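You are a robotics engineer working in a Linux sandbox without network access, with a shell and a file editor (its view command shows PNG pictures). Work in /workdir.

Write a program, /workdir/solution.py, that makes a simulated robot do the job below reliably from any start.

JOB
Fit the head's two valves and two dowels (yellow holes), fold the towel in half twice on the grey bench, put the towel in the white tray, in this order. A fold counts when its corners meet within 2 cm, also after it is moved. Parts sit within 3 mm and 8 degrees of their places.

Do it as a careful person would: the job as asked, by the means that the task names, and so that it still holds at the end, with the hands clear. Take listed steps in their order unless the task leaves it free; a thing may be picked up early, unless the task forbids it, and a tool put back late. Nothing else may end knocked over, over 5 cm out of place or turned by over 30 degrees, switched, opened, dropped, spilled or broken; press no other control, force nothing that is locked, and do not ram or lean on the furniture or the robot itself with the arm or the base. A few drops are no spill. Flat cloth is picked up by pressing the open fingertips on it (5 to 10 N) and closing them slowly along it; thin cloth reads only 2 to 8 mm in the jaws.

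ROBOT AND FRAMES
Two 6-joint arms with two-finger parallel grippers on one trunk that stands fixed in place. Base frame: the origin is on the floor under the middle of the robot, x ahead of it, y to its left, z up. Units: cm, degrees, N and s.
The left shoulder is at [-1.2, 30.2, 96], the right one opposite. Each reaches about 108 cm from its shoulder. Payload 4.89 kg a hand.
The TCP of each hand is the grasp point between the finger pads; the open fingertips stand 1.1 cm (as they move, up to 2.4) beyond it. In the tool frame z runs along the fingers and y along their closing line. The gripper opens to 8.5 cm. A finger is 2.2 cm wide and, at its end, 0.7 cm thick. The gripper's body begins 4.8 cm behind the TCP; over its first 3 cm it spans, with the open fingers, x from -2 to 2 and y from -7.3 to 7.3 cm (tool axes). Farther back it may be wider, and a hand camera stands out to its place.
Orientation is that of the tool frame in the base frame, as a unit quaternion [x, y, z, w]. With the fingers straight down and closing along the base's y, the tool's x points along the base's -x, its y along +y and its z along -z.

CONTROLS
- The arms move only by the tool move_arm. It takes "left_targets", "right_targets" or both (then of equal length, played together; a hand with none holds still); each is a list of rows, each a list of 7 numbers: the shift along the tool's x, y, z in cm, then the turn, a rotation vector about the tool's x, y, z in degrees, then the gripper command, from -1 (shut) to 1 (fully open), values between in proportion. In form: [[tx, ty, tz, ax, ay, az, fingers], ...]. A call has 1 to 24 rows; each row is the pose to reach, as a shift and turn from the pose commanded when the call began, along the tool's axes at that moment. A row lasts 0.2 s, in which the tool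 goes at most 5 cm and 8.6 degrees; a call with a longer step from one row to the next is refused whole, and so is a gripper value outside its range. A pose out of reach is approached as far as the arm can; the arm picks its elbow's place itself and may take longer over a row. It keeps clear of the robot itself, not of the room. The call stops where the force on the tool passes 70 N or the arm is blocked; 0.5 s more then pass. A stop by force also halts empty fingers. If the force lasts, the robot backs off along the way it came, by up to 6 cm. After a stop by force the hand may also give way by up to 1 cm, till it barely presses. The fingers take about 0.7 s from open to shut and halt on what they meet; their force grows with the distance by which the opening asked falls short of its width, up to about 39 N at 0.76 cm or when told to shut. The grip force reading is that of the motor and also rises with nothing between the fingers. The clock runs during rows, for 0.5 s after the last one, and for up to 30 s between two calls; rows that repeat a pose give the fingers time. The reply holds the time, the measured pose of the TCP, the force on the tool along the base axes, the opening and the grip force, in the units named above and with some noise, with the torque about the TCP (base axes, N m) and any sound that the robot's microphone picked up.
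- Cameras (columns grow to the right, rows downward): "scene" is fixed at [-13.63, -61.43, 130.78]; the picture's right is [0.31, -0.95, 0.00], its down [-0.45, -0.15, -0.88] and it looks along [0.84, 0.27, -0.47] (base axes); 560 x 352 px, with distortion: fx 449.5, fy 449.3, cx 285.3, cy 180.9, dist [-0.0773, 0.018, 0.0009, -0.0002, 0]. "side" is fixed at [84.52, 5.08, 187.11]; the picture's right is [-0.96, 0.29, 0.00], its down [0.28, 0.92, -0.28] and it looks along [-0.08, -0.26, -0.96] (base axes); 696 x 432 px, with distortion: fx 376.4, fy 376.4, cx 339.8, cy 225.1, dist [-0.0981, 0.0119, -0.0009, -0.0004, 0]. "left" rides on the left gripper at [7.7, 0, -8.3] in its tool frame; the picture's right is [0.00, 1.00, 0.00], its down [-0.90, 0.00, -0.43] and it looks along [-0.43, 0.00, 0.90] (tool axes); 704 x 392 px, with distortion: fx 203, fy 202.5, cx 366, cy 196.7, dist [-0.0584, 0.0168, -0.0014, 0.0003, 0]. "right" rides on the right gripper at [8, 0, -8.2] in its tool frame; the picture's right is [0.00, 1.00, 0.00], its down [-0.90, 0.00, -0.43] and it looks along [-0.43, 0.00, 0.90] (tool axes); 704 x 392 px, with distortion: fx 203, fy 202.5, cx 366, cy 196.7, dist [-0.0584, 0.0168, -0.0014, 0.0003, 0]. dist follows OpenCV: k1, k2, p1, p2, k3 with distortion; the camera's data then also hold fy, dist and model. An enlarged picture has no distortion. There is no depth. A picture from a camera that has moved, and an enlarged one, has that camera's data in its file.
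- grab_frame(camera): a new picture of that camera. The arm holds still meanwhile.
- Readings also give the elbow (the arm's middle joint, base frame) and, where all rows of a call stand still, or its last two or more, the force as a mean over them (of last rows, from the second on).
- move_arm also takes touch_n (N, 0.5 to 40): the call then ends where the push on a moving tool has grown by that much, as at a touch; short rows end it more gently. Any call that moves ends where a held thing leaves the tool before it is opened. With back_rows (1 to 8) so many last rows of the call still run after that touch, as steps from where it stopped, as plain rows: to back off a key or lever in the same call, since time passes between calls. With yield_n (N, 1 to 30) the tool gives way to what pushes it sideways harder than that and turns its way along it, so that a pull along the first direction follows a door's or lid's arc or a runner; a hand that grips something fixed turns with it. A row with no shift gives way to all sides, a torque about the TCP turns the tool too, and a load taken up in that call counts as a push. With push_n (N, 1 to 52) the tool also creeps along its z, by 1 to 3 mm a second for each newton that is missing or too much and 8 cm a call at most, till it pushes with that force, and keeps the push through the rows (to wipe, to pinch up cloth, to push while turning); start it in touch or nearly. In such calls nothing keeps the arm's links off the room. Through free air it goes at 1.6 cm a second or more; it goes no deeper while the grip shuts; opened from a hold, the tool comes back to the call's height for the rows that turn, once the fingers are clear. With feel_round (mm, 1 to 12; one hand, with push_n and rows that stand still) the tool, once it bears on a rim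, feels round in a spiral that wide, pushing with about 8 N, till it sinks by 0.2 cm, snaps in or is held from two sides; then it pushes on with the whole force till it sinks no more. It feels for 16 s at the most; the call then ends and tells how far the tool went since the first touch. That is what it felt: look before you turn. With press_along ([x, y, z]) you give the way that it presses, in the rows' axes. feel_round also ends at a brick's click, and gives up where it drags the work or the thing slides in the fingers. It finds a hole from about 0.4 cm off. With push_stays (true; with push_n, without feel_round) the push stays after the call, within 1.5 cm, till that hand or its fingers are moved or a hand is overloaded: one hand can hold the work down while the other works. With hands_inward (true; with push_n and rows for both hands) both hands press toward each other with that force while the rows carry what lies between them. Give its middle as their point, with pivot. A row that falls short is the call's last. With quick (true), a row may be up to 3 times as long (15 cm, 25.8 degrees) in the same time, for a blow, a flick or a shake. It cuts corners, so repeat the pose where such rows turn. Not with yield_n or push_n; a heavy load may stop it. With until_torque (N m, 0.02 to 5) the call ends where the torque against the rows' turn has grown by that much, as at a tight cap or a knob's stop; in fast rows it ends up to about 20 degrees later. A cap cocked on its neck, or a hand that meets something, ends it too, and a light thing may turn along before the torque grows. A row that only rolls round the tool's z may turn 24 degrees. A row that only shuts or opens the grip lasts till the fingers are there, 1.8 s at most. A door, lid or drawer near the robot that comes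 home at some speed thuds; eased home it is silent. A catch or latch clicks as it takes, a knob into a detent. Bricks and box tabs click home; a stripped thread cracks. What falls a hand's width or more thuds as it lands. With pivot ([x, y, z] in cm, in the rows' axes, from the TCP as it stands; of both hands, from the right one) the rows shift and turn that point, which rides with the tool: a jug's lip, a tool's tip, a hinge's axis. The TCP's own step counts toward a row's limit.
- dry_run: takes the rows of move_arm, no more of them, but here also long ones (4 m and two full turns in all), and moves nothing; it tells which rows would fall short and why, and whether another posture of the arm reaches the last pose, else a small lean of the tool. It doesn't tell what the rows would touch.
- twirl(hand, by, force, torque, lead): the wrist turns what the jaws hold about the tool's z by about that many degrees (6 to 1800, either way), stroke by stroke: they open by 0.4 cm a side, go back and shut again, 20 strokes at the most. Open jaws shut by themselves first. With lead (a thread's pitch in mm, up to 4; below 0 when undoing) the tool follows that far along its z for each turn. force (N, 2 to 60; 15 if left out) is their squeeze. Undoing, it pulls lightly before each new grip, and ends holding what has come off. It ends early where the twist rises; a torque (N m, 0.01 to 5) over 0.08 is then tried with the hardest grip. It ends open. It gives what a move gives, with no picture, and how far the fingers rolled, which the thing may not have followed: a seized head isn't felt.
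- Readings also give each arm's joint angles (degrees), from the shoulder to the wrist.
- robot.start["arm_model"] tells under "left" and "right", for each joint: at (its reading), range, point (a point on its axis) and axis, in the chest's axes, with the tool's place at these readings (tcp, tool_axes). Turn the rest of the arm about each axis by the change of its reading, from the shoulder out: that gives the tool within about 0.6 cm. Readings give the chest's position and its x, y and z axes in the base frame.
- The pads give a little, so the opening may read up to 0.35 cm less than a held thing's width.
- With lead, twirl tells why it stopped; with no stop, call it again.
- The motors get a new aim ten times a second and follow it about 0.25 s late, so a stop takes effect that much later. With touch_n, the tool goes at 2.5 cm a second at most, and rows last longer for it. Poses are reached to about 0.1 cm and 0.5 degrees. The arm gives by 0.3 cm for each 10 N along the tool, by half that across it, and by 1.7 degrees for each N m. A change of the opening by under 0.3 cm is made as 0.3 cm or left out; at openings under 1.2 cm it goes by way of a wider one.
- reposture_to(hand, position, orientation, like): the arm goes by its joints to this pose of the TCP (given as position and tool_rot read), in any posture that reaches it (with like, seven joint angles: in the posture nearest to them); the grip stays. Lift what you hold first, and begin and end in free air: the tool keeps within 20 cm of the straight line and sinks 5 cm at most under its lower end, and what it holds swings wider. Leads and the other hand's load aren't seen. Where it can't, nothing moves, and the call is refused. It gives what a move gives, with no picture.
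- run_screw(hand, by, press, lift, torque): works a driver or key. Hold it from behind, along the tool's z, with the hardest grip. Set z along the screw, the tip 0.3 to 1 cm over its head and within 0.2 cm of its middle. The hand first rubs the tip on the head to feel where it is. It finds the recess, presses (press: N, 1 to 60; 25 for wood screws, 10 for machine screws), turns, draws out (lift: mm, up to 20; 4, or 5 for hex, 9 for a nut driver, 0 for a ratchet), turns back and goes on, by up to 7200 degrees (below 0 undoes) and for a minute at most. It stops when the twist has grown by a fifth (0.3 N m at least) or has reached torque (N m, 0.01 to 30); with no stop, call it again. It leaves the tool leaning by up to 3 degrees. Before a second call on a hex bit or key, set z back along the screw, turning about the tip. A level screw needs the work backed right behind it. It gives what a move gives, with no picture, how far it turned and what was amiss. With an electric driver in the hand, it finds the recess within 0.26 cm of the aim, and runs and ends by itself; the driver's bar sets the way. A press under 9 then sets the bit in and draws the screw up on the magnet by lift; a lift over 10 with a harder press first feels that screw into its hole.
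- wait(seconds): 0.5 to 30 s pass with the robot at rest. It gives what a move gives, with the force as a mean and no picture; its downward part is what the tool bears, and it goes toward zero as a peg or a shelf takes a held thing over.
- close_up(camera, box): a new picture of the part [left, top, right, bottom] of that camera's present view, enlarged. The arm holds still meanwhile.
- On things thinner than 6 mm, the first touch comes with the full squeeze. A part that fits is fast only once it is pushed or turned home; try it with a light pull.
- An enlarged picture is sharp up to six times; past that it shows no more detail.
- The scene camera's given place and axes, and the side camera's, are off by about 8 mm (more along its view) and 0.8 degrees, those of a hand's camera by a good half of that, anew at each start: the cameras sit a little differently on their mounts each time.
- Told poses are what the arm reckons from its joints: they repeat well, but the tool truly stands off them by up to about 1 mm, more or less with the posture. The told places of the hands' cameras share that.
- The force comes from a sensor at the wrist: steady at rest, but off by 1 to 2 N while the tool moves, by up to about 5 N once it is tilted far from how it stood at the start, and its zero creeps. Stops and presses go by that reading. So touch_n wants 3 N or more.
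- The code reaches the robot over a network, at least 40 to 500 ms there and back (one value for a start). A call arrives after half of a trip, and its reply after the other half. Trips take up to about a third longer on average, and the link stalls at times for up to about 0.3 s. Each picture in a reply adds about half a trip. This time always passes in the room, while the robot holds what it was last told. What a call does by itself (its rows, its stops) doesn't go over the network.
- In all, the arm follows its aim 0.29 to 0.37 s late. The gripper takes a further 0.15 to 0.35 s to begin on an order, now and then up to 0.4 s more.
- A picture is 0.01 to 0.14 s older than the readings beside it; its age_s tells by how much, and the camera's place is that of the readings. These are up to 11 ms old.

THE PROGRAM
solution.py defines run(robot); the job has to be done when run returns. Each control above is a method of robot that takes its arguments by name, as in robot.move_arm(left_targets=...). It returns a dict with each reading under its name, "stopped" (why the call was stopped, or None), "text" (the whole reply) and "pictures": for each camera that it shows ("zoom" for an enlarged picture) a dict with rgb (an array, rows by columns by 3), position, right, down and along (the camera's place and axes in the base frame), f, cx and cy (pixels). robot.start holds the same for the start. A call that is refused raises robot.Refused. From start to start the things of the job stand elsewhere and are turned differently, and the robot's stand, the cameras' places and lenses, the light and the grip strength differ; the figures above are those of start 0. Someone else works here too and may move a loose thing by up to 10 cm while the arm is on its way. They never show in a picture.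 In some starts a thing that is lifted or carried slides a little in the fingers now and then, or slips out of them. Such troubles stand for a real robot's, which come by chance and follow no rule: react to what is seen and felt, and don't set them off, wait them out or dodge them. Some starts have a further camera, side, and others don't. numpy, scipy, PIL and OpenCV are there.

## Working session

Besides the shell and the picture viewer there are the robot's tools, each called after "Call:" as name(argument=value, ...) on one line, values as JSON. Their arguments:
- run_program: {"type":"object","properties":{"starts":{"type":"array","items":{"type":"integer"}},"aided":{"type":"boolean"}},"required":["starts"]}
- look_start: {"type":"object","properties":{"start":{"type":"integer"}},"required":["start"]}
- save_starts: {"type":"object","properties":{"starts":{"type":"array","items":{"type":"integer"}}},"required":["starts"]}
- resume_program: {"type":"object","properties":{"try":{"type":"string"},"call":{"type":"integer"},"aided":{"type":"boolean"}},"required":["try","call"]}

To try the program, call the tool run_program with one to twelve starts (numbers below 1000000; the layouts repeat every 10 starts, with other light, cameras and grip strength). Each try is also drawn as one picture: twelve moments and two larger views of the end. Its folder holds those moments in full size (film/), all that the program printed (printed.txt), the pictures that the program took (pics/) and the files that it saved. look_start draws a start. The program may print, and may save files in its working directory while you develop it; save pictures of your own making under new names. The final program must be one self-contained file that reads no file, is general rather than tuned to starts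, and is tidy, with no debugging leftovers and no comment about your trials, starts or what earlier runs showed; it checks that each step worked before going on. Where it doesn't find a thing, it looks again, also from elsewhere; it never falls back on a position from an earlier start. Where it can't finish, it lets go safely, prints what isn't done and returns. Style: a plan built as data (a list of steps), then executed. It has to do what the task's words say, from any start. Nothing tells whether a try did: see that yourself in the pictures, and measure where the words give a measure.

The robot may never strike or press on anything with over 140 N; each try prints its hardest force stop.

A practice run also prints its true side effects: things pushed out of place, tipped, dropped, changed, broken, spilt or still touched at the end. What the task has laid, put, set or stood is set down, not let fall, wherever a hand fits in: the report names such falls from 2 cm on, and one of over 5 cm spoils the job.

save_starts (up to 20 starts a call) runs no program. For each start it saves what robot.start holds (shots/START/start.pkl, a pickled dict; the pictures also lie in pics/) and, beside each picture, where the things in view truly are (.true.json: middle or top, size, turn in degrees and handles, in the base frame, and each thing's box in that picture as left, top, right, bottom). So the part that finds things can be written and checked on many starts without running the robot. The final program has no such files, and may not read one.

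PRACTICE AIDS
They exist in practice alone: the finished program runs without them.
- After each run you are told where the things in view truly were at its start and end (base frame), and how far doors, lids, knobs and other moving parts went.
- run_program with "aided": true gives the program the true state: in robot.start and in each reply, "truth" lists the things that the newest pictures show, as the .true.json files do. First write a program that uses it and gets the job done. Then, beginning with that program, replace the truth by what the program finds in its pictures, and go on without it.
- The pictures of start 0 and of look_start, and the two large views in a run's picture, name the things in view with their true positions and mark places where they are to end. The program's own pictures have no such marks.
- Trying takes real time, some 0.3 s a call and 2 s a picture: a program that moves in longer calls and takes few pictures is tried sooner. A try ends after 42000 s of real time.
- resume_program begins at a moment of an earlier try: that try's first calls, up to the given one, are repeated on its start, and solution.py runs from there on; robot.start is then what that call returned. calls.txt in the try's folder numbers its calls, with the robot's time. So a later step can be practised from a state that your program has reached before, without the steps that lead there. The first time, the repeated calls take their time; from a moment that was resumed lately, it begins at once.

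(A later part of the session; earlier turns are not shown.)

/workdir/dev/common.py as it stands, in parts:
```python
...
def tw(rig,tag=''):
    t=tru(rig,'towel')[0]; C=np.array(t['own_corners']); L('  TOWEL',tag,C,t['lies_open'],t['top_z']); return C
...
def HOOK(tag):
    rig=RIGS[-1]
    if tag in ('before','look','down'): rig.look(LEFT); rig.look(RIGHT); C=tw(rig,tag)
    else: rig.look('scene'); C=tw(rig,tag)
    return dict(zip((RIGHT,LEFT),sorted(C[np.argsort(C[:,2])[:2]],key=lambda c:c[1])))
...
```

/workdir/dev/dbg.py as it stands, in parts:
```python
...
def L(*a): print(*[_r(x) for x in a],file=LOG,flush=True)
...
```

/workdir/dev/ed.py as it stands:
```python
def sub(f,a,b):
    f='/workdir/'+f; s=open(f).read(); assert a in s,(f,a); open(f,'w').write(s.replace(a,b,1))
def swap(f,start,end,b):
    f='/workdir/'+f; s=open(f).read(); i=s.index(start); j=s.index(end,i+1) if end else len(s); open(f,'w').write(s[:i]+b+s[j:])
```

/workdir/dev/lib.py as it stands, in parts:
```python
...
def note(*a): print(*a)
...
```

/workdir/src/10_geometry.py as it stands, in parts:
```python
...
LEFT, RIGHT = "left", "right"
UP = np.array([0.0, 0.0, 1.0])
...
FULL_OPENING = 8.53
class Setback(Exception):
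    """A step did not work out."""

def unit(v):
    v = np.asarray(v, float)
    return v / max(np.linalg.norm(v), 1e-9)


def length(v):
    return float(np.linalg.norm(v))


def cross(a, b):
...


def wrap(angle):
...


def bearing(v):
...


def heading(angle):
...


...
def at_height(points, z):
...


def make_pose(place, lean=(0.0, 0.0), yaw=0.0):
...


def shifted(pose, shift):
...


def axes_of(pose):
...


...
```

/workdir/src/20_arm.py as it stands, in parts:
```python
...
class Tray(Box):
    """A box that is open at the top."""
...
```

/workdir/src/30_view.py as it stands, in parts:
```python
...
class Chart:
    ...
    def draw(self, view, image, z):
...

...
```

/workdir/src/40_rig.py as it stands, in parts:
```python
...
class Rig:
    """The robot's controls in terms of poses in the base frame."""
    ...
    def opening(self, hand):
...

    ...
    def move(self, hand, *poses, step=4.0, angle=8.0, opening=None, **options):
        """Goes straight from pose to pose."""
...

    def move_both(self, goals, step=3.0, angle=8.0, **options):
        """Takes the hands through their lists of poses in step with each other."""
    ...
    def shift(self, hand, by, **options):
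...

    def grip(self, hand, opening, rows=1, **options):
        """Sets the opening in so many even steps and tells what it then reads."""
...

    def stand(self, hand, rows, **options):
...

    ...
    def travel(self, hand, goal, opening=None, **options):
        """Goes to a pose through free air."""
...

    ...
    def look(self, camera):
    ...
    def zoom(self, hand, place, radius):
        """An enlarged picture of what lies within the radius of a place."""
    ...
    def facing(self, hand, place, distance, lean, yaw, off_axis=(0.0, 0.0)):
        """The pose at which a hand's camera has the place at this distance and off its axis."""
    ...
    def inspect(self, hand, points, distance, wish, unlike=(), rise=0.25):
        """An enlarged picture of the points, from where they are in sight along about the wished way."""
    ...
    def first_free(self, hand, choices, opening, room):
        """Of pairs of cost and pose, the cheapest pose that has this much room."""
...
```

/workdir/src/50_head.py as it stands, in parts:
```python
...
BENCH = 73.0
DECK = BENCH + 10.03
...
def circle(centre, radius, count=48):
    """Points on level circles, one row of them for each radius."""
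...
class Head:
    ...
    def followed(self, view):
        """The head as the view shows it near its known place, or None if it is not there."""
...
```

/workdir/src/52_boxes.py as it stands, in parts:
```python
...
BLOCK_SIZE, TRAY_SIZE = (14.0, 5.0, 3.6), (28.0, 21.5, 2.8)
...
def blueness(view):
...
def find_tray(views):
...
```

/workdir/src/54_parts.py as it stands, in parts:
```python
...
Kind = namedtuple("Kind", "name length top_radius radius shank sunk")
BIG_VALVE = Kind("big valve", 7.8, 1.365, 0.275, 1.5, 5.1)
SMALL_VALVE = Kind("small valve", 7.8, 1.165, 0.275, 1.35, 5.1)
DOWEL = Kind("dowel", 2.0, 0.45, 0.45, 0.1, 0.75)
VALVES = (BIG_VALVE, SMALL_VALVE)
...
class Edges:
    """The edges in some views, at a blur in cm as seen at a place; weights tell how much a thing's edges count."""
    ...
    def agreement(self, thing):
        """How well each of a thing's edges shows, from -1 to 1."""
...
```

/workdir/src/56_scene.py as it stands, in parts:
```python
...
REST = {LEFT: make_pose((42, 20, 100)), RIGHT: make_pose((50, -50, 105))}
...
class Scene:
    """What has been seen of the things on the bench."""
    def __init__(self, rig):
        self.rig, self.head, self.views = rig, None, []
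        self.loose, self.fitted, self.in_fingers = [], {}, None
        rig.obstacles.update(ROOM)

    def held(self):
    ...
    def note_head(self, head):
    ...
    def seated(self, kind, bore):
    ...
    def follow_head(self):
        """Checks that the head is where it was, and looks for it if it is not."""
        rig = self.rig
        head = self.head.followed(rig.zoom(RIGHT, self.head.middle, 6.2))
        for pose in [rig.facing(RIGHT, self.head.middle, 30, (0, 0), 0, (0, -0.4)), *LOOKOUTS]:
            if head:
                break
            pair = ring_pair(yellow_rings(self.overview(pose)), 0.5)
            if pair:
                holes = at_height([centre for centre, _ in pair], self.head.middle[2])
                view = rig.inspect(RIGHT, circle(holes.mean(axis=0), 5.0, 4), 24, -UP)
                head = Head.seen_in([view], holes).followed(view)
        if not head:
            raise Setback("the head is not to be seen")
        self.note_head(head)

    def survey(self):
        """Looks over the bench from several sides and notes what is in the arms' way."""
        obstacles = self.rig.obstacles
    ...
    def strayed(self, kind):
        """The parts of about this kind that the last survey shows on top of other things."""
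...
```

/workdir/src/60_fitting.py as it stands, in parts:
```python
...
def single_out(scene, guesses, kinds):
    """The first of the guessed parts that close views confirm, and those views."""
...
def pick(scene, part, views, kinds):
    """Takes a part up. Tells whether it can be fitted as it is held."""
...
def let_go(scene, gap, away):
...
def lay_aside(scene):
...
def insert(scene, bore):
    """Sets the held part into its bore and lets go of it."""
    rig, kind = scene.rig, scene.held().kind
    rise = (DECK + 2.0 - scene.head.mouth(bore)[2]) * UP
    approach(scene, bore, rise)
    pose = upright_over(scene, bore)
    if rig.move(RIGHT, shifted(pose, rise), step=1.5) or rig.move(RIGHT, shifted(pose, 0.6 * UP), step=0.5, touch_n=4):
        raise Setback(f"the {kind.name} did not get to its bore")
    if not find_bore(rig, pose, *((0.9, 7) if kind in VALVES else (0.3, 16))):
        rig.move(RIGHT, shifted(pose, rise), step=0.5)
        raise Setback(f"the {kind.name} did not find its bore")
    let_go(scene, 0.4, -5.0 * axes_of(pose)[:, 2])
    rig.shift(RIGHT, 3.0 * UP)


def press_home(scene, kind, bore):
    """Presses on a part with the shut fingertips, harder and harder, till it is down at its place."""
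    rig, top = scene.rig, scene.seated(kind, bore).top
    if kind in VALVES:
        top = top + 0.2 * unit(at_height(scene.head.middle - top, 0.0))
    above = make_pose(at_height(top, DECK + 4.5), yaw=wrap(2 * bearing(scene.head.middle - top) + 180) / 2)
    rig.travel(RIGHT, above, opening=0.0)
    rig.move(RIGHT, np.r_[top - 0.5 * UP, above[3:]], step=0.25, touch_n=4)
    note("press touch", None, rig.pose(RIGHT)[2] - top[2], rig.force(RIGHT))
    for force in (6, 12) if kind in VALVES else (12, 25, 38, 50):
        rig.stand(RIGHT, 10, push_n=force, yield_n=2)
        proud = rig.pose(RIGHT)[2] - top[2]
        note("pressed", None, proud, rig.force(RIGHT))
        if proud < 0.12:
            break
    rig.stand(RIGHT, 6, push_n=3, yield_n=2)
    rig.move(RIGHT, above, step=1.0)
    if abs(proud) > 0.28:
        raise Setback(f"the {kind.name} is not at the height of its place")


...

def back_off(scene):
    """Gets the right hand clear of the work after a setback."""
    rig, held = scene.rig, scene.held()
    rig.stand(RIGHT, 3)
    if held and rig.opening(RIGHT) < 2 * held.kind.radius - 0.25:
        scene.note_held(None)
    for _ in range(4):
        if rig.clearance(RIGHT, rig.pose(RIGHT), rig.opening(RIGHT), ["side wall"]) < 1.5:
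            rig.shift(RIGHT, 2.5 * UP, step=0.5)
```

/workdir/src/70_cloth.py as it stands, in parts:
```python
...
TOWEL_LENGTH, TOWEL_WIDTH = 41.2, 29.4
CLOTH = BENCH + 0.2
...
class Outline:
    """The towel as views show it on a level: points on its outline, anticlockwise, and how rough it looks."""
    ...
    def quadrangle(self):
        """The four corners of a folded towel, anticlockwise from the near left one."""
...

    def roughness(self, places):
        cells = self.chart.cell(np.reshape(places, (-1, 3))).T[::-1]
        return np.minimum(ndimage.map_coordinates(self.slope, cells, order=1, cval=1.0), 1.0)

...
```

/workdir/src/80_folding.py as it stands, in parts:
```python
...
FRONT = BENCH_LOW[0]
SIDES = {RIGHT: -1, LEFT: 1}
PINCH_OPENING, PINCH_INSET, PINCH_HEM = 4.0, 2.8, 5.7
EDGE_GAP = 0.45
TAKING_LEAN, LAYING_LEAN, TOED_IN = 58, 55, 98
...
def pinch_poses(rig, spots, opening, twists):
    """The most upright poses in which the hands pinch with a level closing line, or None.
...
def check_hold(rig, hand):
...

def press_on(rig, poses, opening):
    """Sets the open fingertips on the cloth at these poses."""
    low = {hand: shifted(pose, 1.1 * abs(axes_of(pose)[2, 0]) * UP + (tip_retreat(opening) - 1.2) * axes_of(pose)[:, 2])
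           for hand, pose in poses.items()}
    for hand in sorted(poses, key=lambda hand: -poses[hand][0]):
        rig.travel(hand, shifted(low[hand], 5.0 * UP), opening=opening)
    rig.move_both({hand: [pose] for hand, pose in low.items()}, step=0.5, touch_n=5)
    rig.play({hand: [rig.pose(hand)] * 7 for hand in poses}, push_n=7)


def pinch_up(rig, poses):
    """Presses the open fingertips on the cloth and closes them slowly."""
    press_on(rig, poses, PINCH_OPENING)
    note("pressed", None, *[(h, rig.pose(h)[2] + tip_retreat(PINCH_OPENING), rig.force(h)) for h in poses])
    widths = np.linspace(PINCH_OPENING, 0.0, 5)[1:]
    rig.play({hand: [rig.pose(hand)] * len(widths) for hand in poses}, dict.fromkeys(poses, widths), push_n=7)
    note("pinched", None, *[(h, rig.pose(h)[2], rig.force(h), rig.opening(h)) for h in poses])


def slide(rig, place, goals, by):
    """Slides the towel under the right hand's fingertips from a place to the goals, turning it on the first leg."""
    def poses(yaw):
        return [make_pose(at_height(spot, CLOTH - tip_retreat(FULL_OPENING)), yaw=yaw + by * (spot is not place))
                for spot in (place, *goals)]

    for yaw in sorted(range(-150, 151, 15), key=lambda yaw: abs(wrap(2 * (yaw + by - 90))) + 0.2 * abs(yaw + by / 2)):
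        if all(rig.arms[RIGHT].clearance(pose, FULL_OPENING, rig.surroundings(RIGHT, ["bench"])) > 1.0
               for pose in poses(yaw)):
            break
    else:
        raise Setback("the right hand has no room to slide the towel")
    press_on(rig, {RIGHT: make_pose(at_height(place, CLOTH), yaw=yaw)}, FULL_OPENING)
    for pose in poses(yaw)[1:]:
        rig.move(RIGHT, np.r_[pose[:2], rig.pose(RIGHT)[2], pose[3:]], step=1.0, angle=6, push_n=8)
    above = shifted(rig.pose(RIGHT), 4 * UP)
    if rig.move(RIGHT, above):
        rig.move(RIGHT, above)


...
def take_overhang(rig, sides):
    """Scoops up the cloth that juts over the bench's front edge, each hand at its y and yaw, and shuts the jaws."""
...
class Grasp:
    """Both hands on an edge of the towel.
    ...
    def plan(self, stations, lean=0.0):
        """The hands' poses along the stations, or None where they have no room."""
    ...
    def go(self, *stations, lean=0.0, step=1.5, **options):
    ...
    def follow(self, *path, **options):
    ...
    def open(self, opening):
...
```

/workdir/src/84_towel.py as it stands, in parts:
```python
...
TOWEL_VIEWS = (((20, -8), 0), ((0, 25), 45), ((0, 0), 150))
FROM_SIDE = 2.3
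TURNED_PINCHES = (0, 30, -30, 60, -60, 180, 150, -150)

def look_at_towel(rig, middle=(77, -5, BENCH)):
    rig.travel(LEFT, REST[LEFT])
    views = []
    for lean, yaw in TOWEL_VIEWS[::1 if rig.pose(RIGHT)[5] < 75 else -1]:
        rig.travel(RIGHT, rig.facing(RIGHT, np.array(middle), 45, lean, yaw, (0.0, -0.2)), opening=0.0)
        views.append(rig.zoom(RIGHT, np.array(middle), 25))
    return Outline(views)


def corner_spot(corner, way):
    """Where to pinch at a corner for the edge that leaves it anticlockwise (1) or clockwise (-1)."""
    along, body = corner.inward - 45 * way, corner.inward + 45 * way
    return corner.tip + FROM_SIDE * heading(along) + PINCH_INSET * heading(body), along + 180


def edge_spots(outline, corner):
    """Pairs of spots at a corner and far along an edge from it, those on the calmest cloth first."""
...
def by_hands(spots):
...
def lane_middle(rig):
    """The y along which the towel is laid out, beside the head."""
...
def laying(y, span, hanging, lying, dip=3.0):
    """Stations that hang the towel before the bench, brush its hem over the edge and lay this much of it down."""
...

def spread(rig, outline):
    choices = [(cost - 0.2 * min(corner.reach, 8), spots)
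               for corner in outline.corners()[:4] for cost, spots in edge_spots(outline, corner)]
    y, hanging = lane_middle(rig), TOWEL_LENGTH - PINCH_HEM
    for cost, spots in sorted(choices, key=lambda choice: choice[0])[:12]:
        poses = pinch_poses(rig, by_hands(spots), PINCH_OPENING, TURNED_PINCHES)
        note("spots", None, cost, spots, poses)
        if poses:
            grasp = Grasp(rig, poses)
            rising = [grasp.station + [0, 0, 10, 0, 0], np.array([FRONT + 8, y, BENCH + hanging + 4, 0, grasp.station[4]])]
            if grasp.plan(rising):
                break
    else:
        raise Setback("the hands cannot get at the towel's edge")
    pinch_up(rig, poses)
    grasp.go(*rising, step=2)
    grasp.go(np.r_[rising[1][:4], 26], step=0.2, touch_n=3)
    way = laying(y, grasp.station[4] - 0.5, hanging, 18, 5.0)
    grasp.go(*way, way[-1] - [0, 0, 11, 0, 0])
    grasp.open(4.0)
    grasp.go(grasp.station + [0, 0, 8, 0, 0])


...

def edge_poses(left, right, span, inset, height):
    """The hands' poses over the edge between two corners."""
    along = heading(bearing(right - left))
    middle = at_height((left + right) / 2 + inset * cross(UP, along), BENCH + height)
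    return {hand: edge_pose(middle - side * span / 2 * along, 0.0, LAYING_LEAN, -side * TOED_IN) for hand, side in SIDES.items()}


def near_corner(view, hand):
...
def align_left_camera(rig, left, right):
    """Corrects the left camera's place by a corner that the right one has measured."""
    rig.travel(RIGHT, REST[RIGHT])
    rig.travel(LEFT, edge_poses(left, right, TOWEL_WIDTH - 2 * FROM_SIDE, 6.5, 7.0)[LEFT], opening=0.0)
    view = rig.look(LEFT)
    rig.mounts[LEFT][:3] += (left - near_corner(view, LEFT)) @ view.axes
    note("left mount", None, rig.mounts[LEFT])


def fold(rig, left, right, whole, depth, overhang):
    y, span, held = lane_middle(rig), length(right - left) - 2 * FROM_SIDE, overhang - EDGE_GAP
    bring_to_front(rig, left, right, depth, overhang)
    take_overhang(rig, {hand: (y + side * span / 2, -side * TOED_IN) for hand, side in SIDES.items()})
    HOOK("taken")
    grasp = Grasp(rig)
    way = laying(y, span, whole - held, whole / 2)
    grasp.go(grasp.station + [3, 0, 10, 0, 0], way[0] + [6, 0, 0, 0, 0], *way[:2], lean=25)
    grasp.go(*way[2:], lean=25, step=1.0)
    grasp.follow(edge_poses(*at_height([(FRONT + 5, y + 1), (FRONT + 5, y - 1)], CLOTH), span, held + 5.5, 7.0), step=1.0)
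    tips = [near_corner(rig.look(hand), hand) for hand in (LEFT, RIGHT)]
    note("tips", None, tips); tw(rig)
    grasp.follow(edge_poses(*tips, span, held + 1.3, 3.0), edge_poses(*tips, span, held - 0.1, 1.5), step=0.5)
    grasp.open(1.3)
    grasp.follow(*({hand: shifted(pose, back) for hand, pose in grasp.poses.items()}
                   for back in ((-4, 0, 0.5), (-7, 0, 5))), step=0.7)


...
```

```bash
cd /workdir/dev && python3 - <<'E'
from ed import *
sub('src/10_geometry.py','''def unit(v)''','''class Undone(Setback):
    """What the step before has done no longer holds."""


def unit(v)''')
sub('src/54_parts.py','1.5, 5.1)','1.5, 5.15)'); sub('src/54_parts.py','1.35, 5.1)','1.35, 5.2)'); sub('src/54_parts.py','0.1, 0.75)','0.1, 0.8)')
sub('src/56_scene.py','''        self.loose, self.fitted, self.in_fingers = [], {}, None
''','''        self.loose, self.fitted, self.in_fingers = [], {}, None
        self.towel, self.folds = None, None
''')
swap('src/60_fitting.py','def press_home','def back_off','''def set_valve(scene):
    kinds = [kind for kind in VALVES if kind not in scene.fitted.values()]
    if scene.held():
        guesses = [lay_aside(scene)]
    else:
        scene.survey()
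        lying = scene.lying(kinds[-1])
        scene.loose += lying[:len(kinds)]
        guesses = itertools.chain(lying, scene.strayed(kinds[-1]))
    for _ in range(3):
        if pick(scene, *single_out(scene, guesses, kinds), kinds):
            return insert(scene, "big guide" if scene.held().kind == BIG_VALVE else "small guide")
        guesses = [lay_aside(scene)]
    raise Setback("the valve cannot be held as it has to be")


def set_dowel(scene):
    if not scene.held():
        scene.survey()
        guesses = scene.loose or itertools.chain(scene.lying(DOWEL), scene.strayed(DOWEL))
        pick(scene, *single_out(scene, guesses, [DOWEL]), [DOWEL])
    insert(scene, next(bore for bore in ("first hole", "second hole") if bore not in scene.fitted))


def shows_seated(scene, bore):
    """Whether a close view shows the rim of the part in this bore where it belongs."""
    scene.rig.inspect(RIGHT, circle(scene.head.middle, 4.5, 4), 22, -UP)
    view = scene.follow_head()
    part = scene.seated(scene.fitted[bore], bore)
    note("seat", part, Edges([view], part.top, 0.04).agreement(part))
    return Edges([view], part.top, 0.04).agreement(part)[1] > 0.3


def press_home(scene):
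    """Presses on the part last set in with the shut fingertips, and checks that it is down at its place."""
    rig, (bore, kind) = scene.rig, list(scene.fitted.items())[-1]
    forces = (8,) if kind in VALVES else (15, 30, 48)
    if not shows_seated(scene, bore):
        forces = (5,) + forces
    top = scene.seated(kind, bore).top
    if kind in VALVES:
        top = top + 0.2 * unit(at_height(scene.head.middle - top, 0.0))
    above = make_pose(at_height(top, DECK + 4.5), yaw=wrap(2 * bearing(scene.head.middle - top) + 180) / 2)
    rig.travel(RIGHT, above, opening=0.0)
    rig.move(RIGHT, np.r_[top - 0.5 * UP, above[3:]], step=0.25, touch_n=4)
    for force in (*forces, 3):
        if -0.3 < rig.pose(RIGHT)[2] - top[2] < 0.75:
            rig.stand(RIGHT, 9, push_n=force, yield_n=2)
        note("pressed", None, rig.pose(RIGHT)[2] - top[2], rig.force(RIGHT))
    proud = rig.pose(RIGHT)[2] - top[2]
    rig.move(RIGHT, above, step=1.0)
    if abs(proud) > 0.2 or not shows_seated(scene, bore):
        before = scene.head.middle
        if shows_seated(scene, bore) and 0 < proud < 0.75 or length(scene.head.middle - before) > 0.3:
            raise Setback(f"the {kind.name} is not yet home")
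        del scene.fitted[bore], rig.obstacles[bore]
        raise Undone(f"the {kind.name} is not in its bore")


''')
sub('src/60_fitting.py','''    let_go(scene, 0.4, -5.0 * axes_of(pose)[:, 2])
    rig.shift(RIGHT, 3.0 * UP)
''','''    let_go(scene, 0.4, -5.0 * axes_of(pose)[:, 2])
    rig.shift(RIGHT, 3.0 * UP)
    scene.fitted[bore] = kind
    scene.note_head(scene.head)
''')
sub('src/56_scene.py','''and looks for it if it is not."""
        rig = self.rig
        head = self.head.followed(rig.zoom(RIGHT, self.head.middle, 6.2))''','''and looks for it if it is not. Gives the view that shows it."""
        rig = self.rig
        view = rig.zoom(RIGHT, self.head.middle, 6.2)
        head = self.head.followed(view)''')
sub('src/56_scene.py','''        self.note_head(head)

    def survey''','''        self.note_head(head)
        return view

    def survey''')
sub('src/70_cloth.py','''    def roughness(self''','''    def still_in(self, view):
        """Whether a later view shows cloth wherever this outline has it."""
        marks = self.chart.draw(view, blueness(view), self.middle[2])[ndimage.binary_erosion(self.mask, iterations=8)]
        note("still", None, (marks < -0.5).sum() / 64, (marks > 0.5).sum() / 64)
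        return (marks < -0.5).sum() < 12 * self.chart.scale ** 2

    def roughness(self''')
sub('src/80_folding.py','''def press_on(rig, poses, opening):
    """Sets the open fingertips on the cloth at these poses."""''','''def press_on(rig, outline, poses, opening):
    """Sets the open fingertips on the towel at these poses."""''')
sub('src/80_folding.py','''opening=opening)
    rig.move_both({hand: [pose]''','''opening=opening)
    if RIGHT in poses and not outline.still_in(rig.look(RIGHT)):
        raise Setback("the towel has moved")
    rig.move_both({hand: [pose]''')
sub('src/80_folding.py','def pinch_up(rig, poses)','def pinch_up(rig, outline, poses)')
sub('src/80_folding.py','press_on(rig, poses, PINCH','press_on(rig, outline, poses, PINCH')
sub('src/80_folding.py','def slide(rig, place','def slide(rig, outline, place')
sub('src/80_folding.py','press_on(rig, {RIGHT','press_on(rig, outline, {RIGHT')
swap('src/84_towel.py','def look_at_towel','def corner_spot','''def look_at_towel(scene, x=77.0):
    """Notes the towel's outline as the right camera shows it from three sides."""
    rig, views = scene.rig, []
    middle = np.array([x, lane_middle(rig), BENCH])
    if "towel" in rig.obstacles:
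        middle[:2] = np.clip(rig.obstacles.pop("towel").middle[:2], (70, -25), (85, -2))
    rig.travel(LEFT, REST[LEFT])
    for lean, yaw in TOWEL_VIEWS[::1 if rig.pose(RIGHT)[5] < 75 else -1]:
        choices = [(more, rig.facing(RIGHT, middle, 45 - more / 2, np.add(lean, (more, 0)), yaw, (0.0, -0.25)))
                   for more in range(0, 26, 5)]
        rig.travel(RIGHT, rig.first_free(RIGHT, choices, FULL_OPENING, 2.0), opening=0.0)
        views.append(rig.zoom(RIGHT, middle, 26))
    scene.towel = Outline(views)
    tw(rig)
    return scene.towel


''')
swap('src/84_towel.py','def spread','def edge_poses','''def spread(scene):
    """Pinches the towel at a corner and far along its edge, and lays it out so that the opposite edge lies flat."""
    rig, outline = scene.rig, scene.towel or look_at_towel(scene)
    rig.obstacles.pop("loose", None)
    choices = [(cost - 0.2 * min(corner.reach, 8), spots)
               for corner in outline.corners()[:4] for cost, spots in edge_spots(outline, corner)]
    y, hanging = lane_middle(rig), TOWEL_LENGTH - PINCH_HEM
    for cost, spots in sorted(choices, key=lambda choice: choice[0])[:12]:
        poses = pinch_poses(rig, by_hands(spots), PINCH_OPENING, TURNED_PINCHES)
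        note("spots", None, cost, spots, poses)
        if poses:
            grasp = Grasp(rig, poses)
            rising = [grasp.station + [0, 0, 10, 0, 0], np.r_[FRONT + 8, y, BENCH + hanging + 4, 0, grasp.station[4]]]
            if grasp.plan(rising):
                break
    else:
        raise Setback("the hands cannot get at the towel's edge")
    scene.towel = None
    pinch_up(rig, outline, poses)
    grasp.go(*rising, step=2)
    grasp.go(np.r_[rising[1][:4], 26], step=0.2, touch_n=3)
    way = laying(y, grasp.station[4] - 0.5, hanging, 18, 5.0)
    grasp.go(*way, way[-1] - [0, 0, 11, 0, 0])
    grasp.open(4.0)
    grasp.go(grasp.station + [0, 0, 8, 0, 0])
    near_edge(look_at_towel(scene, 72.0))
    scene.folds = 0


def near_edge(outline):
    """The left and right corner of the spread towel's near edge."""
    corners = outline.corners()
    note("corners", None, [(c.tip[:2], round(c.inward), float(c.reach)) for c in corners])
    for left, right in itertools.permutations(corners, 2):
        if (min(left.reach, right.reach) > 5 and abs(length(right.tip - left.tip) - TOWEL_WIDTH) < 1.0
                and outline.run(left, right, 1) < TOWEL_WIDTH + 3 and abs(wrap(bearing(right.tip - left.tip) + 90)) < 45):
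            return left.tip, right.tip
    raise Setback("the towel's near edge does not lie flat")


def packet(outline, width, depth):
    """The corners of the folded towel, anticlockwise from the near left one, if it is neat and of this size."""
    corners = outline.quadrangle()
    sides = np.roll(corners, -1, axis=0) - corners
    excess = np.linalg.norm(sides, axis=1) - [width, depth, width, depth]
    ragged = np.max([(outline.points - corner) @ cross(unit(side), UP) for corner, side in zip(corners, sides)], axis=0)
    note("packet", None, corners[:, :2], excess, ragged.min(), ragged.max())
    if np.abs(excess).max() > 1.3 or np.abs(ragged).max() > 1.3:
        raise Setback("the towel's corners do not meet")
    return corners


def bring_to_front(scene, left, right, depth, overhang):
    """Slides the towel till the edge between these corners juts over the bench's front edge."""
    rig, outline, inward = scene.rig, scene.towel, bearing(right - left) + 90
    goals = [np.array([FRONT - overhang + depth, lane_middle(rig)])]
    if abs(wrap(inward)) > 25:
        goals.insert(0, np.array([FRONT + 17, lane_middle(rig) + 2]))
    scene.towel = None
    slide(rig, outline, (left + right) / 2 + depth * heading(inward), goals, -wrap(inward))


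''')
swap('src/84_towel.py','def fold',None,'''def fold(scene, left, right, whole, depth, overhang):
    """Takes the edge between two corners, lays the opposite one down and brings the first onto it."""
    rig = scene.rig
    y, span, held = lane_middle(rig), length(right - left) - 2 * FROM_SIDE, overhang - EDGE_GAP
    bring_to_front(scene, left, right, depth, overhang)
    take_overhang(rig, {hand: (y + side * span / 2, -side * TOED_IN) for hand, side in SIDES.items()})
    HOOK("taken")
    scene.folds, grasp = None, Grasp(rig)
    way = laying(y, span, whole - held, whole / 2)
    grasp.go(grasp.station + [3, 0, 10, 0, 0], way[0] + [6, 0, 0, 0, 0], *way[:2], lean=25)
    grasp.go(*way[2:], lean=25, step=1.0)
    expected = at_height([(FRONT + 5, y + side * (span / 2 + FROM_SIDE)) for side in (1, -1)], CLOTH)
    grasp.follow(edge_poses(*expected, span, held + 5.5, 7.0), step=1.0)
    tips = np.array([near_corner(rig.look(hand), hand) for hand in (LEFT, RIGHT)])
    note("tips", None, tips); tw(rig)
    if np.abs(tips - expected).max() > 5.0:
        raise Setback("the towel's lower edge does not lie where it should")
    grasp.follow(edge_poses(*tips, span, held + 1.3, 3.0), edge_poses(*tips, span, held - 0.1, 1.5), step=0.5)
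    grasp.open(1.3)
    grasp.follow(*({hand: shifted(pose, back) for hand, pose in grasp.poses.items()}
                   for back in ((-4, 0, 0.5), (-7, 0, 5))), step=0.7)


def towel_with(scene, folds):
    """The towel's outline, if it still has so many folds."""
    if scene.folds != folds:
        raise Undone("the towel has to be laid out anew")
    return scene.towel or look_at_towel(scene, 70.0)


def fold_once(scene):
    left, right = near_edge(towel_with(scene, 0))
    align_left_camera(scene.rig, left, right)
    fold(scene, left, right, TOWEL_LENGTH, 11.0, 2.0)
    packet(look_at_towel(scene, 72.0), TOWEL_WIDTH, TOWEL_LENGTH / 2)
    scene.folds = 1


def fold_again(scene):
    corners = packet(towel_with(scene, 1), TOWEL_WIDTH, TOWEL_LENGTH / 2)
    fold(scene, corners[3], corners[0], TOWEL_WIDTH, TOWEL_WIDTH / 2, 2.3)
    packet(look_at_towel(scene, 70.0), TOWEL_LENGTH / 2, TOWEL_WIDTH / 2)
    scene.folds = 2


def stow(scene):
    """Takes the folded towel by its short closed side and draws it over the rim into the tray."""
    rig, depth, overhang = scene.rig, TOWEL_LENGTH / 2, 2.2
    hanging = depth - overhang + EDGE_GAP

    def over(beyond, height):
        tray = rig.obstacles["tray"]
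        ahead = wrap(2 * (tray.yaw + 90)) / 2
        place = at_height(tray.middle + (TRAY_SIZE[0] / 2 - beyond) * heading(ahead + 90), BENCH + Tray.FLOOR + height)
        choices = [(tilt + 3 * toe, make_pose(place, tilt * heading(ahead - 90) + toe * heading(ahead), ahead))
                   for tilt in range(-10, 41, 5) for toe in range(0, 25, 2)]
        return rig.first_free(RIGHT, choices, 2.0, min(1.5, height / 3))

    def carry(*poses, step):
        stopped = rig.move(RIGHT, *poses, step=step)
        note("carry", None, poses[-1], stopped, rig.opening(RIGHT))
        check_hold(rig, RIGHT)

    corners = packet(towel_with(scene, 2), depth, TOWEL_WIDTH / 2)
    bring_to_front(scene, corners[3], corners[0], depth / 2, overhang)
    take_overhang(rig, {RIGHT: (lane_middle(rig) - 1.5, 90)})
    scene.folds, start, end = None, rig.pose(RIGHT)[:3], (TRAY_SIZE[0] - depth) / 2 + hanging - 1.0
    carry(make_pose(start + (1, 0, 2), (25, 0), 90), make_pose(start + (4, 0, 5), yaw=90),
          make_pose(start + (12, 0, hanging - 3), yaw=90), make_pose(start + (12, 0, hanging + 4), yaw=90),
          over(-21, hanging + 3), step=1.3)
    tray = find_tray([rig.look(RIGHT)])
    note("tray", None, tray and (tray.middle, tray.yaw), rig.obstacles["tray"].middle)
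    carry(over(-17, hanging - 1), over(-2, 9), over(6, 9), over(13, 5), over(end - 0.5, 1.8), step=1.0)
    rig.grip(RIGHT, 1.6)
    rig.move(RIGHT, over(end + 0.5, 3), over(end + 1.5, 3.5), over(end + 1.5, 8), step=0.7)
    views = []
    for wish in ((0.3, 0.0, -1.0), (0.0, -0.3, -1.0)):
        views.append(rig.inspect(RIGHT, circle(rig.obstacles["tray"].middle + 2 * UP, 14.0, 8), 32, wish, views))
    tw(rig)
    packet(Outline(views, CLOTH + Tray.FLOOR), TOWEL_WIDTH / 2, depth)

''')
sub('src/84_towel.py','''    note("left mount"''','''    rig.travel(LEFT, REST[LEFT])
    note("left mount"''')
open('/workdir/src/90_plan.py','w').write('''
# ---------------------------------------------------------------- the plan

Step = namedtuple("Step", "name action tries")
PLAN = [Step("set the first valve into its guide", set_valve, 6),
        Step("press the first valve home", press_home, 5),
        Step("set the second valve into its guide", set_valve, 6),
        Step("press the second valve home", press_home, 5),
        Step("set the first dowel into its hole", set_dowel, 6),
        Step("press the first dowel home", press_home, 5),
        Step("set the second dowel into its hole", set_dowel, 6),
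        Step("press the second dowel home", press_home, 5),
        Step("spread the towel", spread, 3),
        Step("fold the towel in half", fold_once, 1),
        Step("fold the towel in half again", fold_again, 1),
        Step("put the towel in the tray", stow, 1)]


def execute(scene, plan):
    """Goes through the steps, again where one fails, and gives those that are not done."""
    index, tries = 0, [step.tries for step in plan]
    while index < len(plan) and tries[index] > 0:
        tries[index] -= 1
        try:
            note("STEP " + plan[index].name)
            plan[index].action(scene)
            index += 1
        except (Setback, scene.rig.robot.Refused) as setback:
            print(f"{plan[index].name}: {setback}")
            note("SETBACK", str(setback))
            index -= isinstance(setback, Undone)
            back_off(scene)
    return plan[index:]


def run(robot):
    scene = Scene(Rig(robot))
    scene.rig.travel(LEFT, REST[LEFT])
    left_over = execute(scene, PLAN)
    for hand, pose in REST.items():
        scene.rig.travel(hand, pose)
    for step in left_over:
        print("not done:", step.name)
''')
E
cat > e33.py <<'E'
def run(robot):
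    scene=Scene(Rig(robot)); scene.rig.travel(LEFT,REST[LEFT]); scene.survey()
    L('CAL',scene.head.holes if hasattr(scene.head,'holes') else None,scene.rig.mounts[RIGHT])
    execute(scene,PLAN[8:])
E
cd .. && grep -n "class Head" -A12 src/50_head.py | grep -n "self\." | head -5; ./build.sh e33
```

```text
9:86-        self.holes, self.middle = holes, holes.mean(axis=0)
10:87-        self.yaw = bearing(holes[1] - holes[0])
```

Call:
run_program(starts=[1,4,7], aided=true)

```text
start 1: the program ran to its end; ended at 383 s after 164 calls; force stops 0; side effects: none; picture: runs/048_start1/film.png
truly, at the start (base frame, cm): scraped cylinder head middle [69.0, -43.2, 78.0], turned 30.0 degrees; big lapped valve middle [77.9, -66.5, 73.8], turned 117.0 degrees; small lapped valve middle [64.7, -70.2, 73.7], turned 1.0 degrees; dowel sleeve middle [63.5, -61.9, 77.6], turned -124.0 degrees; dowel sleeve middle [61.6, -64.7, 77.6], turned -124.0 degrees; towel middle [80.6, -11.6, 74.8], its own corners [[75.5, -13.7, 73.1], [86.4, -21.8, 76.5], [88.4, -14.0, 73.1], [75.3, 2.6, 73.1]], 31% lying open; grey bench top [83.4, -28.8, 73.0], turned -90.0 degrees; white tray top [96.6, -51.7, 73.4], turned -88.0 degrees; valve block middle [66.5, -66.1, 75.2], turned -124.0 degrees
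truly, at the end (base frame, cm): scraped cylinder head middle [69.0, -43.2, 78.0], turned 30.0 degrees; big lapped valve middle [77.9, -66.5, 73.8], turned 117.0 degrees; small lapped valve middle [64.7, -70.2, 73.7], turned 1.0 degrees; dowel sleeve middle [63.5, -61.9, 77.6], turned -124.0 degrees; dowel sleeve middle [61.6, -64.7, 77.6], turned -124.0 degrees; towel middle [98.0, -51.6, 73.8], its own corners [[90.4, -41.9, 73.6], [90.8, -41.7, 74.7], [92.7, -41.1, 74.2], [90.5, -42.5, 73.5]], 26% lying open; grey bench top [83.4, -28.8, 73.0], turned -90.0 degrees; white tray top [96.6, -51.7, 73.4], turned -88.0 degrees; white tray middle [96.6, -51.7, 74.4], turned -88.0 degrees; valve block middle [66.5, -66.1, 75.2], turned -124.0 degrees
spread the towel: the towel's near edge does not lie flat
put the towel in the tray: the towel's corners do not meet

start 4: the program ran to its end; ended at 183 s after 82 calls; force stops 0; side effects: shop towel on the floor; picture: runs/048_start4/film.png
truly, at the start (base frame, cm): scraped cylinder head middle [68.7, -32.7, 78.0], turned 25.0 degrees; big lapped valve middle [78.5, -69.7, 73.8], turned 129.0 degrees; small lapped valve middle [70.9, -66.8, 73.7], turned -114.0 degrees; dowel sleeve middle [66.5, -54.1, 77.6], turned -72.0 degrees; dowel sleeve middle [67.5, -57.3, 77.6], turned -72.0 degrees; towel middle [80.1, -4.1, 75.0], its own corners [[80.7, -8.8, 73.1], [91.7, -9.0, 76.1], [86.3, 2.3, 73.1], [65.4, 0.1, 73.1]], 32% lying open; grey bench top [83.4, -28.8, 73.0], turned -90.0 degrees; white tray top [96.7, -55.9, 73.4], turned -91.0 degrees; valve block middle [71.6, -54.3, 75.2], turned -72.0 degrees
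truly, at the end (base frame, cm): scraped cylinder head middle [68.7, -32.7, 78.0], turned 25.0 degrees; big lapped valve middle [78.5, -69.7, 73.8], turned 129.0 degrees; small lapped valve middle [70.9, -66.8, 73.7], turned -114.0 degrees; dowel sleeve middle [66.5, -54.1, 77.6], turned -72.0 degrees; dowel sleeve middle [67.5, -57.3, 77.6], turned -72.0 degrees; towel middle [62.6, 23.5, 1.6], its own corners [[68.7, 20.0, 0.1], [63.4, 11.3, 1.0], [53.6, 34.5, 0.1], [58.8, 18.6, 0.7]], 25% lying open; grey bench top [83.4, -28.8, 73.0], turned -90.0 degrees; white tray top [96.7, -55.9, 73.4], turned -91.0 degrees; duct tape middle [88.4, 35.6, 112.1], turned -91.0 degrees
spread the towel: the left hand has no hold of the towel
spread the towel: the towel is not to be seen
spread the towel: the towel is not to be seen

start 7: the program ran to its end; ended at 400 s after 164 calls; force stops 0; side effects: none; picture: runs/048_start7/film.png
truly, at the start (base frame, cm): scraped cylinder head middle [69.0, -36.9, 78.0], turned 57.0 degrees; big lapped valve middle [82.4, -61.4, 73.8], turned 4.0 degrees; small lapped valve middle [69.1, -55.0, 73.7], turned -34.0 degrees; dowel sleeve middle [64.0, -64.8, 77.6], turned -79.0 degrees; dowel sleeve middle [64.6, -68.1, 77.6], turned -79.0 degrees; towel middle [85.4, -5.6, 74.7], its own corners [[84.4, -10.0, 73.1], [90.6, -15.5, 75.3], [91.8, -2.9, 73.4], [73.1, 5.1, 73.1]], 33% lying open; grey bench top [83.4, -28.8, 73.0], turned -90.0 degrees; white tray top [97.1, -55.2, 73.4], turned -90.0 degrees
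truly, at the end (base frame, cm): scraped cylinder head middle [69.0, -36.9, 78.0], turned 57.0 degrees; big lapped valve middle [82.4, -61.4, 73.8], turned 4.0 degrees; small lapped valve middle [69.1, -55.0, 73.7], turned -34.0 degrees; dowel sleeve middle [64.0, -64.8, 77.6], turned -79.0 degrees; dowel sleeve middle [64.6, -68.1, 77.6], turned -79.0 degrees; towel middle [98.1, -55.5, 73.8], its own corners [[90.7, -46.0, 73.7], [91.0, -45.4, 73.9], [92.5, -44.7, 74.3], [90.7, -46.4, 73.5]], 26% lying open; grey bench top [83.4, -28.8, 73.0], turned -90.0 degrees; white tray top [97.1, -55.2, 73.4], turned -90.0 degrees; white tray middle [97.1, -55.2, 74.4], turned -90.0 degrees; valve block middle [69.0, -65.6, 75.2], turned -79.0 degrees
spread the towel: the towel's near edge does not lie flat
put the towel in the tray: the towel's corners do not meet
```

```bash
cd /workdir; for r in runs/048*; do echo == $r; grep -vE ' at |pressed|carry|STEP|CAL|calib' $r/log.txt | cut -c1-190; done
```

```text
== runs/048_start1
  TOWEL  [[75.5, -13.7, 73.1], [86.4, -21.8, 76.5], [88.4, -14.0, 73.1], [75.3, 2.6, 73.1]] 0.31 79.3
35 48s spots -1.98 [[[77.0, -0.59, 73.2], 168.38], [[89.09, -13.06, 73.2], 295.96]] {'right': [89.09, -13.06, 73.2, 0.0, -0.0, 115.96], 'left': [77.0, -0.59, 73.2, 24.49, -5.04, -11.62]}
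38 54s still 0.06 189.42
41 67s pinched ['right', 73.25, [-0.1, 0.6, 6.9], 0.24] ['left', 73.51, [-1.2, -0.9, 7.4], 0.24]
  TOWEL  [[59.4, -0.4, 73.5], [65.0, -23.7, 74.6], [79.4, -21.4, 75.0], [81.2, 5.9, 74.3]] 0.5 76.1
56 110s corners [[[59.45, -0.51], -33, 22.5], [[85.44, -23.93], 136, 9.0], [[65.29, -25.96], 56, 2.0]]
56 110s SETBACK the towel's near edge does not lie flat
57 112s spots -2.22 [[[62.66, -2.18, 73.2], 101.97], [[67.6, -23.17, 73.2], 280.91]] {'right': [67.6, -23.17, 73.2, 0.0, -0.0, 100.91], 'left': [62.66, -2.18, 73.2, -0.0, 0.0, -78.03]}
60 119s still 0.0 221.78
63 131s pinched ['right', 73.26, [-1.5, 1.2, 6.5], 0.29] ['left', 73.13, [-1.2, -0.9, 7.1], 0.24]
  TOWEL  [[84.9, 5.1, 73.8], [83.8, -19.1, 75.9], [59.9, -23.7, 73.1], [58.2, 5.6, 73.3]] 0.64 76.8
78 171s corners [[[60.03, -23.52], 50, 28.75], [[58.38, 5.75], -45, 23.0], [[87.48, 4.58], -145, 8.25], [[84.42, -23.0], 138, 2.0]]
78 171s corners [[[60.03, -23.52], 50, 28.75], [[58.38, 5.75], -45, 23.0], [[87.48, 4.58], -145, 8.25], [[84.42, -23.0], 138, 2.0]]
82 183s left mount [-0.29, 0.38, -0.27, 0.0, 0.0, 0.0]
84 186s still 0.0 536.12
92 206s taken ['right', [1.8, 1.2, 7.6], 0.19] ['left', [-1.0, -1.0, 4.9], 0.19]
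  TOWEL taken [[81.7, 3.8, 73.8], [79.6, -20.2, 75.8], [55.5, -23.8, 74.4], [55.1, 5.3, 74.6]] 0.65 76.8
101 232s tips [[62.85, 6.37, 73.2], [63.25, -20.66, 73.2]]
  TOWEL  [[62.7, 6.3, 73.3], [63.4, -21.9, 75.3], [68.0, -23.9, 81.1], [67.8, 5.3, 81.3]] 0.5 81.3
  TOWEL  [[61.4, 6.7, 73.3], [62.7, -22.2, 74.4], [63.1, -22.0, 74.4], [62.2, 7.1, 73.5]] 0.51 74.4
111 254s packet [[61.55, 7.31], [62.64, -22.43], [83.02, -22.03], [82.06, 7.85]] [0.36, -0.21, 0.5, -0.08] -0.43 0.27
111 254s packet [[61.55, 7.31], [62.64, -22.43], [83.02, -22.03], [82.06, 7.85]] [0.36, -0.21, 0.5, -0.08] -0.43 0.27
113 257s still 0.0 445.98
122 281s taken ['right', [2.1, 1.8, 9.1], 0.29] ['left', [-0.1, -1.1, 6.9], 0.29]
  TOWEL taken [[55.7, -19.4, 74.3], [84.3, -18.8, 74.5], [84.1, -18.3, 74.4], [55.2, -18.5, 74.7]] 0.5 74.7
130 301s tips [[63.22, 1.52, 73.2], [63.12, -17.98, 73.2]]
  TOWEL  [[68.4, -19.5, 81.0], [63.0, -18.3, 73.1], [64.7, -18.8, 73.1], [68.0, -18.6, 81.4]] 0.28 81.5
  TOWEL  [[63.0, -18.6, 73.7], [62.7, -18.4, 73.1], [64.6, -18.8, 73.1], [62.7, -17.8, 73.9]] 0.26 74.9
140 323s packet [[63.01, 2.0], [62.62, -18.67], [77.83, -18.62], [77.6, 2.0]] [0.07, 0.51, 0.02, -0.11] -0.38 0.25
140 323s packet [[63.01, 2.0], [62.62, -18.67], [77.83, -18.62], [77.6, 2.0]] [0.07, 0.51, 0.02, -0.11] -0.38 0.25
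142 326s still 0.0 224.92
150 346s taken ['right', [2.7, 0.3, 10.1], 0.31]
154 358s tray [[96.61, -51.63, 74.4], 91.52] [96.59, -51.68, 74.4]
  TOWEL  [[90.4, -41.9, 73.6], [90.8, -41.7, 74.7], [92.7, -41.1, 74.2], [90.5, -42.5, 73.5]] 0.26 75.4
163 381s packet [[90.56, -41.01], [91.32, -62.89], [105.56, -62.32], [106.0, -41.47]] [7.19, -6.35, 6.15, -5.16] -0.72 0.18
163 381s SETBACK the towel's corners do not meet
== runs/048_start4
  TOWEL  [[80.7, -8.8, 73.1], [91.7, -9.0, 76.1], [86.3, 2.3, 73.1], [65.4, 0.1, 73.1]] 0.32 79.6
35 54s spots -1.9 [[[69.05, -0.32, 73.2], 223.89], [[86.28, 3.23, 73.2], -53.17]] {'right': [86.28, 3.23, 73.2, -1.19, 9.93, 96.83], 'left': [69.05, -0.32, 73.2, 14.56, 3.6, 13.89]}
38 60s still 1.67 268.78
41 74s pinched ['right', 73.28, [1.3, 0.4, 7.0], 0.2] ['left', 73.45, [-0.5, 0.7, 7.3], 0.04]
43 84s SETBACK the left hand has no hold of the towel
  TOWEL  [[64.6, -13.3, 73.1], [89.0, -7.8, 75.4], [75.0, -2.7, 103.4], [75.5, -2.9, 82.7]] 0.14 108.1
51 100s spots -0.76 [[[84.33, -2.95, 73.2], 368.55], [[70.98, -7.61, 73.2], 137.56]] {'right': [84.33, -2.95, 73.2, -3.91, -3.12, -141.45], 'left': [70.98, -7.61, 73.2, 18.45, -16.87, -42.44
51 100s no room right {'right': [83.5, -4.0, 85.86, -8.91, 8.88, -169.38], 'left': [69.56, -6.29, 85.86, 25.45, -4.87, -22.37]} -100.0
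51 100s spots -0.69 [[[70.98, -7.61, 73.2], 137.56], [[84.33, -2.95, 73.2], 368.55]] {'right': [84.33, -2.95, 73.2, -3.91, -3.12, -141.45], 'left': [70.98, -7.61, 73.2, 18.45, -16.87, -42.44
51 100s no room right {'right': [83.5, -4.0, 85.86, -8.91, 8.88, -169.38], 'left': [69.56, -6.29, 85.86, 25.45, -4.87, -22.37]} -100.0
51 100s spots -0.62 [[[84.33, -2.95, 73.2], 368.55], [[72.84, -8.99, 73.2], 139.38]] {'right': [84.33, -2.95, 73.2, -3.91, -3.12, -141.45], 'left': [72.84, -8.99, 73.2, 22.77, -19.53, -40.62
51 100s no room right {'right': [81.75, -5.62, 90.52, -8.91, 6.88, -169.71], 'left': [68.78, -5.23, 90.52, 27.77, -2.53, -28.05]} -100.0
51 100s spots -0.62 [[[70.98, -7.61, 73.2], 137.56], [[84.27, -2.58, 73.2], 0.03]] {'right': [84.27, -2.58, 73.2, -5.0, -0.0, 180.03], 'left': [70.98, -7.61, 73.2, 18.45, -16.87, -42.44]}
54 108s still 0.98 34.78
57 122s pinched ['right', 73.66, [-0.2, -0.4, 7.0], 0.33] ['left', 73.63, [-0.2, 1.5, 8.9], 0.4]
73 170s SETBACK the towel is not to be seen
81 181s SETBACK the towel is not to be seen
== runs/048_start7
  TOWEL  [[84.4, -10.0, 73.1], [90.6, -15.5, 75.3], [91.8, -2.9, 73.4], [73.1, 5.1, 73.1]] 0.33 78.4
35 54s spots -1.96 [[[76.24, 3.07, 73.2], 198.89], [[93.73, -2.85, 73.2], -65.3]] {'right': [93.73, -2.85, 73.2, 2.31, 24.89, 84.7], 'left': [76.24, 3.07, 73.2, 23.65, 8.09, 18.89]}
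38 61s still 2.19 288.7
41 74s pinched ['right', 73.63, [-1.9, -0.3, 8.5], 0.23] ['left', 73.63, [-0.6, -0.6, 8.7], 0.36]
  TOWEL  [[61.3, -3.3, 73.1], [67.6, -20.6, 74.3], [81.0, -17.8, 74.3], [83.7, 4.3, 73.1]] 0.44 76.9
56 118s corners [[[61.5, -3.67], -27, 13.5], [[69.22, -25.74], 66, 4.25], [[83.39, -26.56], 125, 2.0], [[83.65, 4.14], -127, 2.0]]
56 118s SETBACK the towel's near edge does not lie flat
57 120s spots -2.1 [[[64.87, -5.01, 73.2], 107.58], [[70.99, -22.58, 73.2], 291.27]] {'right': [70.99, -22.58, 73.2, 5.44, -13.98, 111.27], 'left': [64.87, -5.01, 73.2, 3.02, -9.53, -72.42]}
60 127s still 0.0 173.09
63 141s pinched ['right', 73.51, [1.0, -0.4, 7.7], 0.64] ['left', 73.41, [-1.3, -0.1, 6.9], 0.23]
  TOWEL  [[79.6, 3.1, 74.7], [77.2, -14.1, 76.3], [60.7, -25.6, 73.1], [59.4, 3.7, 73.3]] 0.62 77.9
78 181s corners [[[59.65, 3.69], -46, 25.25], [[60.68, -25.64], 45, 18.25], [[84.22, 4.85], -128, 5.0]]
78 181s corners [[[59.65, 3.69], -46, 25.25], [[60.68, -25.64], 45, 18.25], [[84.22, 4.85], -128, 5.0]]
82 193s left mount [-0.32, -0.11, -0.56, 0.0, 0.0, 0.0]
84 197s still 0.41 555.94
92 217s taken ['right', [-0.5, 1.0, 5.2], 0.2] ['left', [2.3, -3.2, 3.5], 0.2]
  TOWEL taken [[76.2, 5.1, 74.8], [72.2, -12.0, 76.2], [55.5, -22.7, 74.4], [55.5, 6.6, 74.3]] 0.61 77.8
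101 243s tips [[61.71, 6.87, 73.2], [63.27, -21.71, 73.2]]
  TOWEL  [[61.5, 6.7, 73.1], [62.8, -22.1, 74.6], [67.9, -22.7, 81.2], [68.2, 6.6, 81.0]] 0.53 81.2
  TOWEL  [[60.3, 6.7, 73.1], [62.2, -22.2, 73.5], [62.8, -22.1, 73.5], [61.5, 7.4, 73.4]] 0.51 74.5
111 267s packet [[60.43, 7.11], [62.26, -22.36], [82.71, -21.47], [81.05, 8.32]] [0.12, -0.12, 0.43, 0.06] -0.57 0.24
111 267s packet [[60.43, 7.11], [62.26, -22.36], [82.71, -21.47], [81.05, 8.32]] [0.12, -0.12, 0.43, 0.06] -0.57 0.24
113 270s still 0.0 448.12
122 294s taken ['right', [0.6, 0.8, 10.4], 0.29] ['left', [2.0, -2.4, 3.9], 0.4]
  TOWEL taken [[55.5, -18.5, 74.5], [84.3, -18.1, 73.5], [84.2, -17.5, 73.5], [54.8, -17.2, 74.9]] 0.51 74.9
130 314s tips [[62.95, 2.97, 73.2], [62.55, -17.42, 73.2]]
  TOWEL  [[68.4, -18.5, 81.1], [62.3, -17.5, 73.1], [63.5, -17.8, 73.1], [67.8, -17.2, 81.5]] 0.29 81.6
  TOWEL  [[62.4, -17.6, 73.4], [62.2, -17.6, 73.1], [63.4, -17.8, 73.1], [61.8, -16.3, 73.8]] 0.26 75.0
140 338s packet [[62.18, 2.87], [62.15, -17.87], [76.93, -17.88], [76.93, 2.88]] [0.15, 0.07, 0.15, 0.04] -0.34 0.25
140 338s packet [[62.18, 2.87], [62.15, -17.87], [76.93, -17.88], [76.93, 2.88]] [0.15, 0.07, 0.15, 0.04] -0.34 0.25
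142 341s still 0.0 225.02
150 362s taken ['right', [0.8, 0.3, 10.8], 0.33]
154 375s tray [[93.51, -57.31, 74.4], 221.87] [97.04, -55.28, 74.4]
  TOWEL  [[90.7, -46.0, 73.7], [91.0, -45.4, 73.9], [92.5, -44.7, 74.3], [90.7, -46.4, 73.5]] 0.26 75.4
163 398s packet [[90.8, -44.8], [91.28, -66.77], [105.87, -66.35], [105.95, -45.71]] [7.28, -6.0, 5.94, -5.42] -0.69 0.22
163 398s SETBACK the towel's corners do not meet
```

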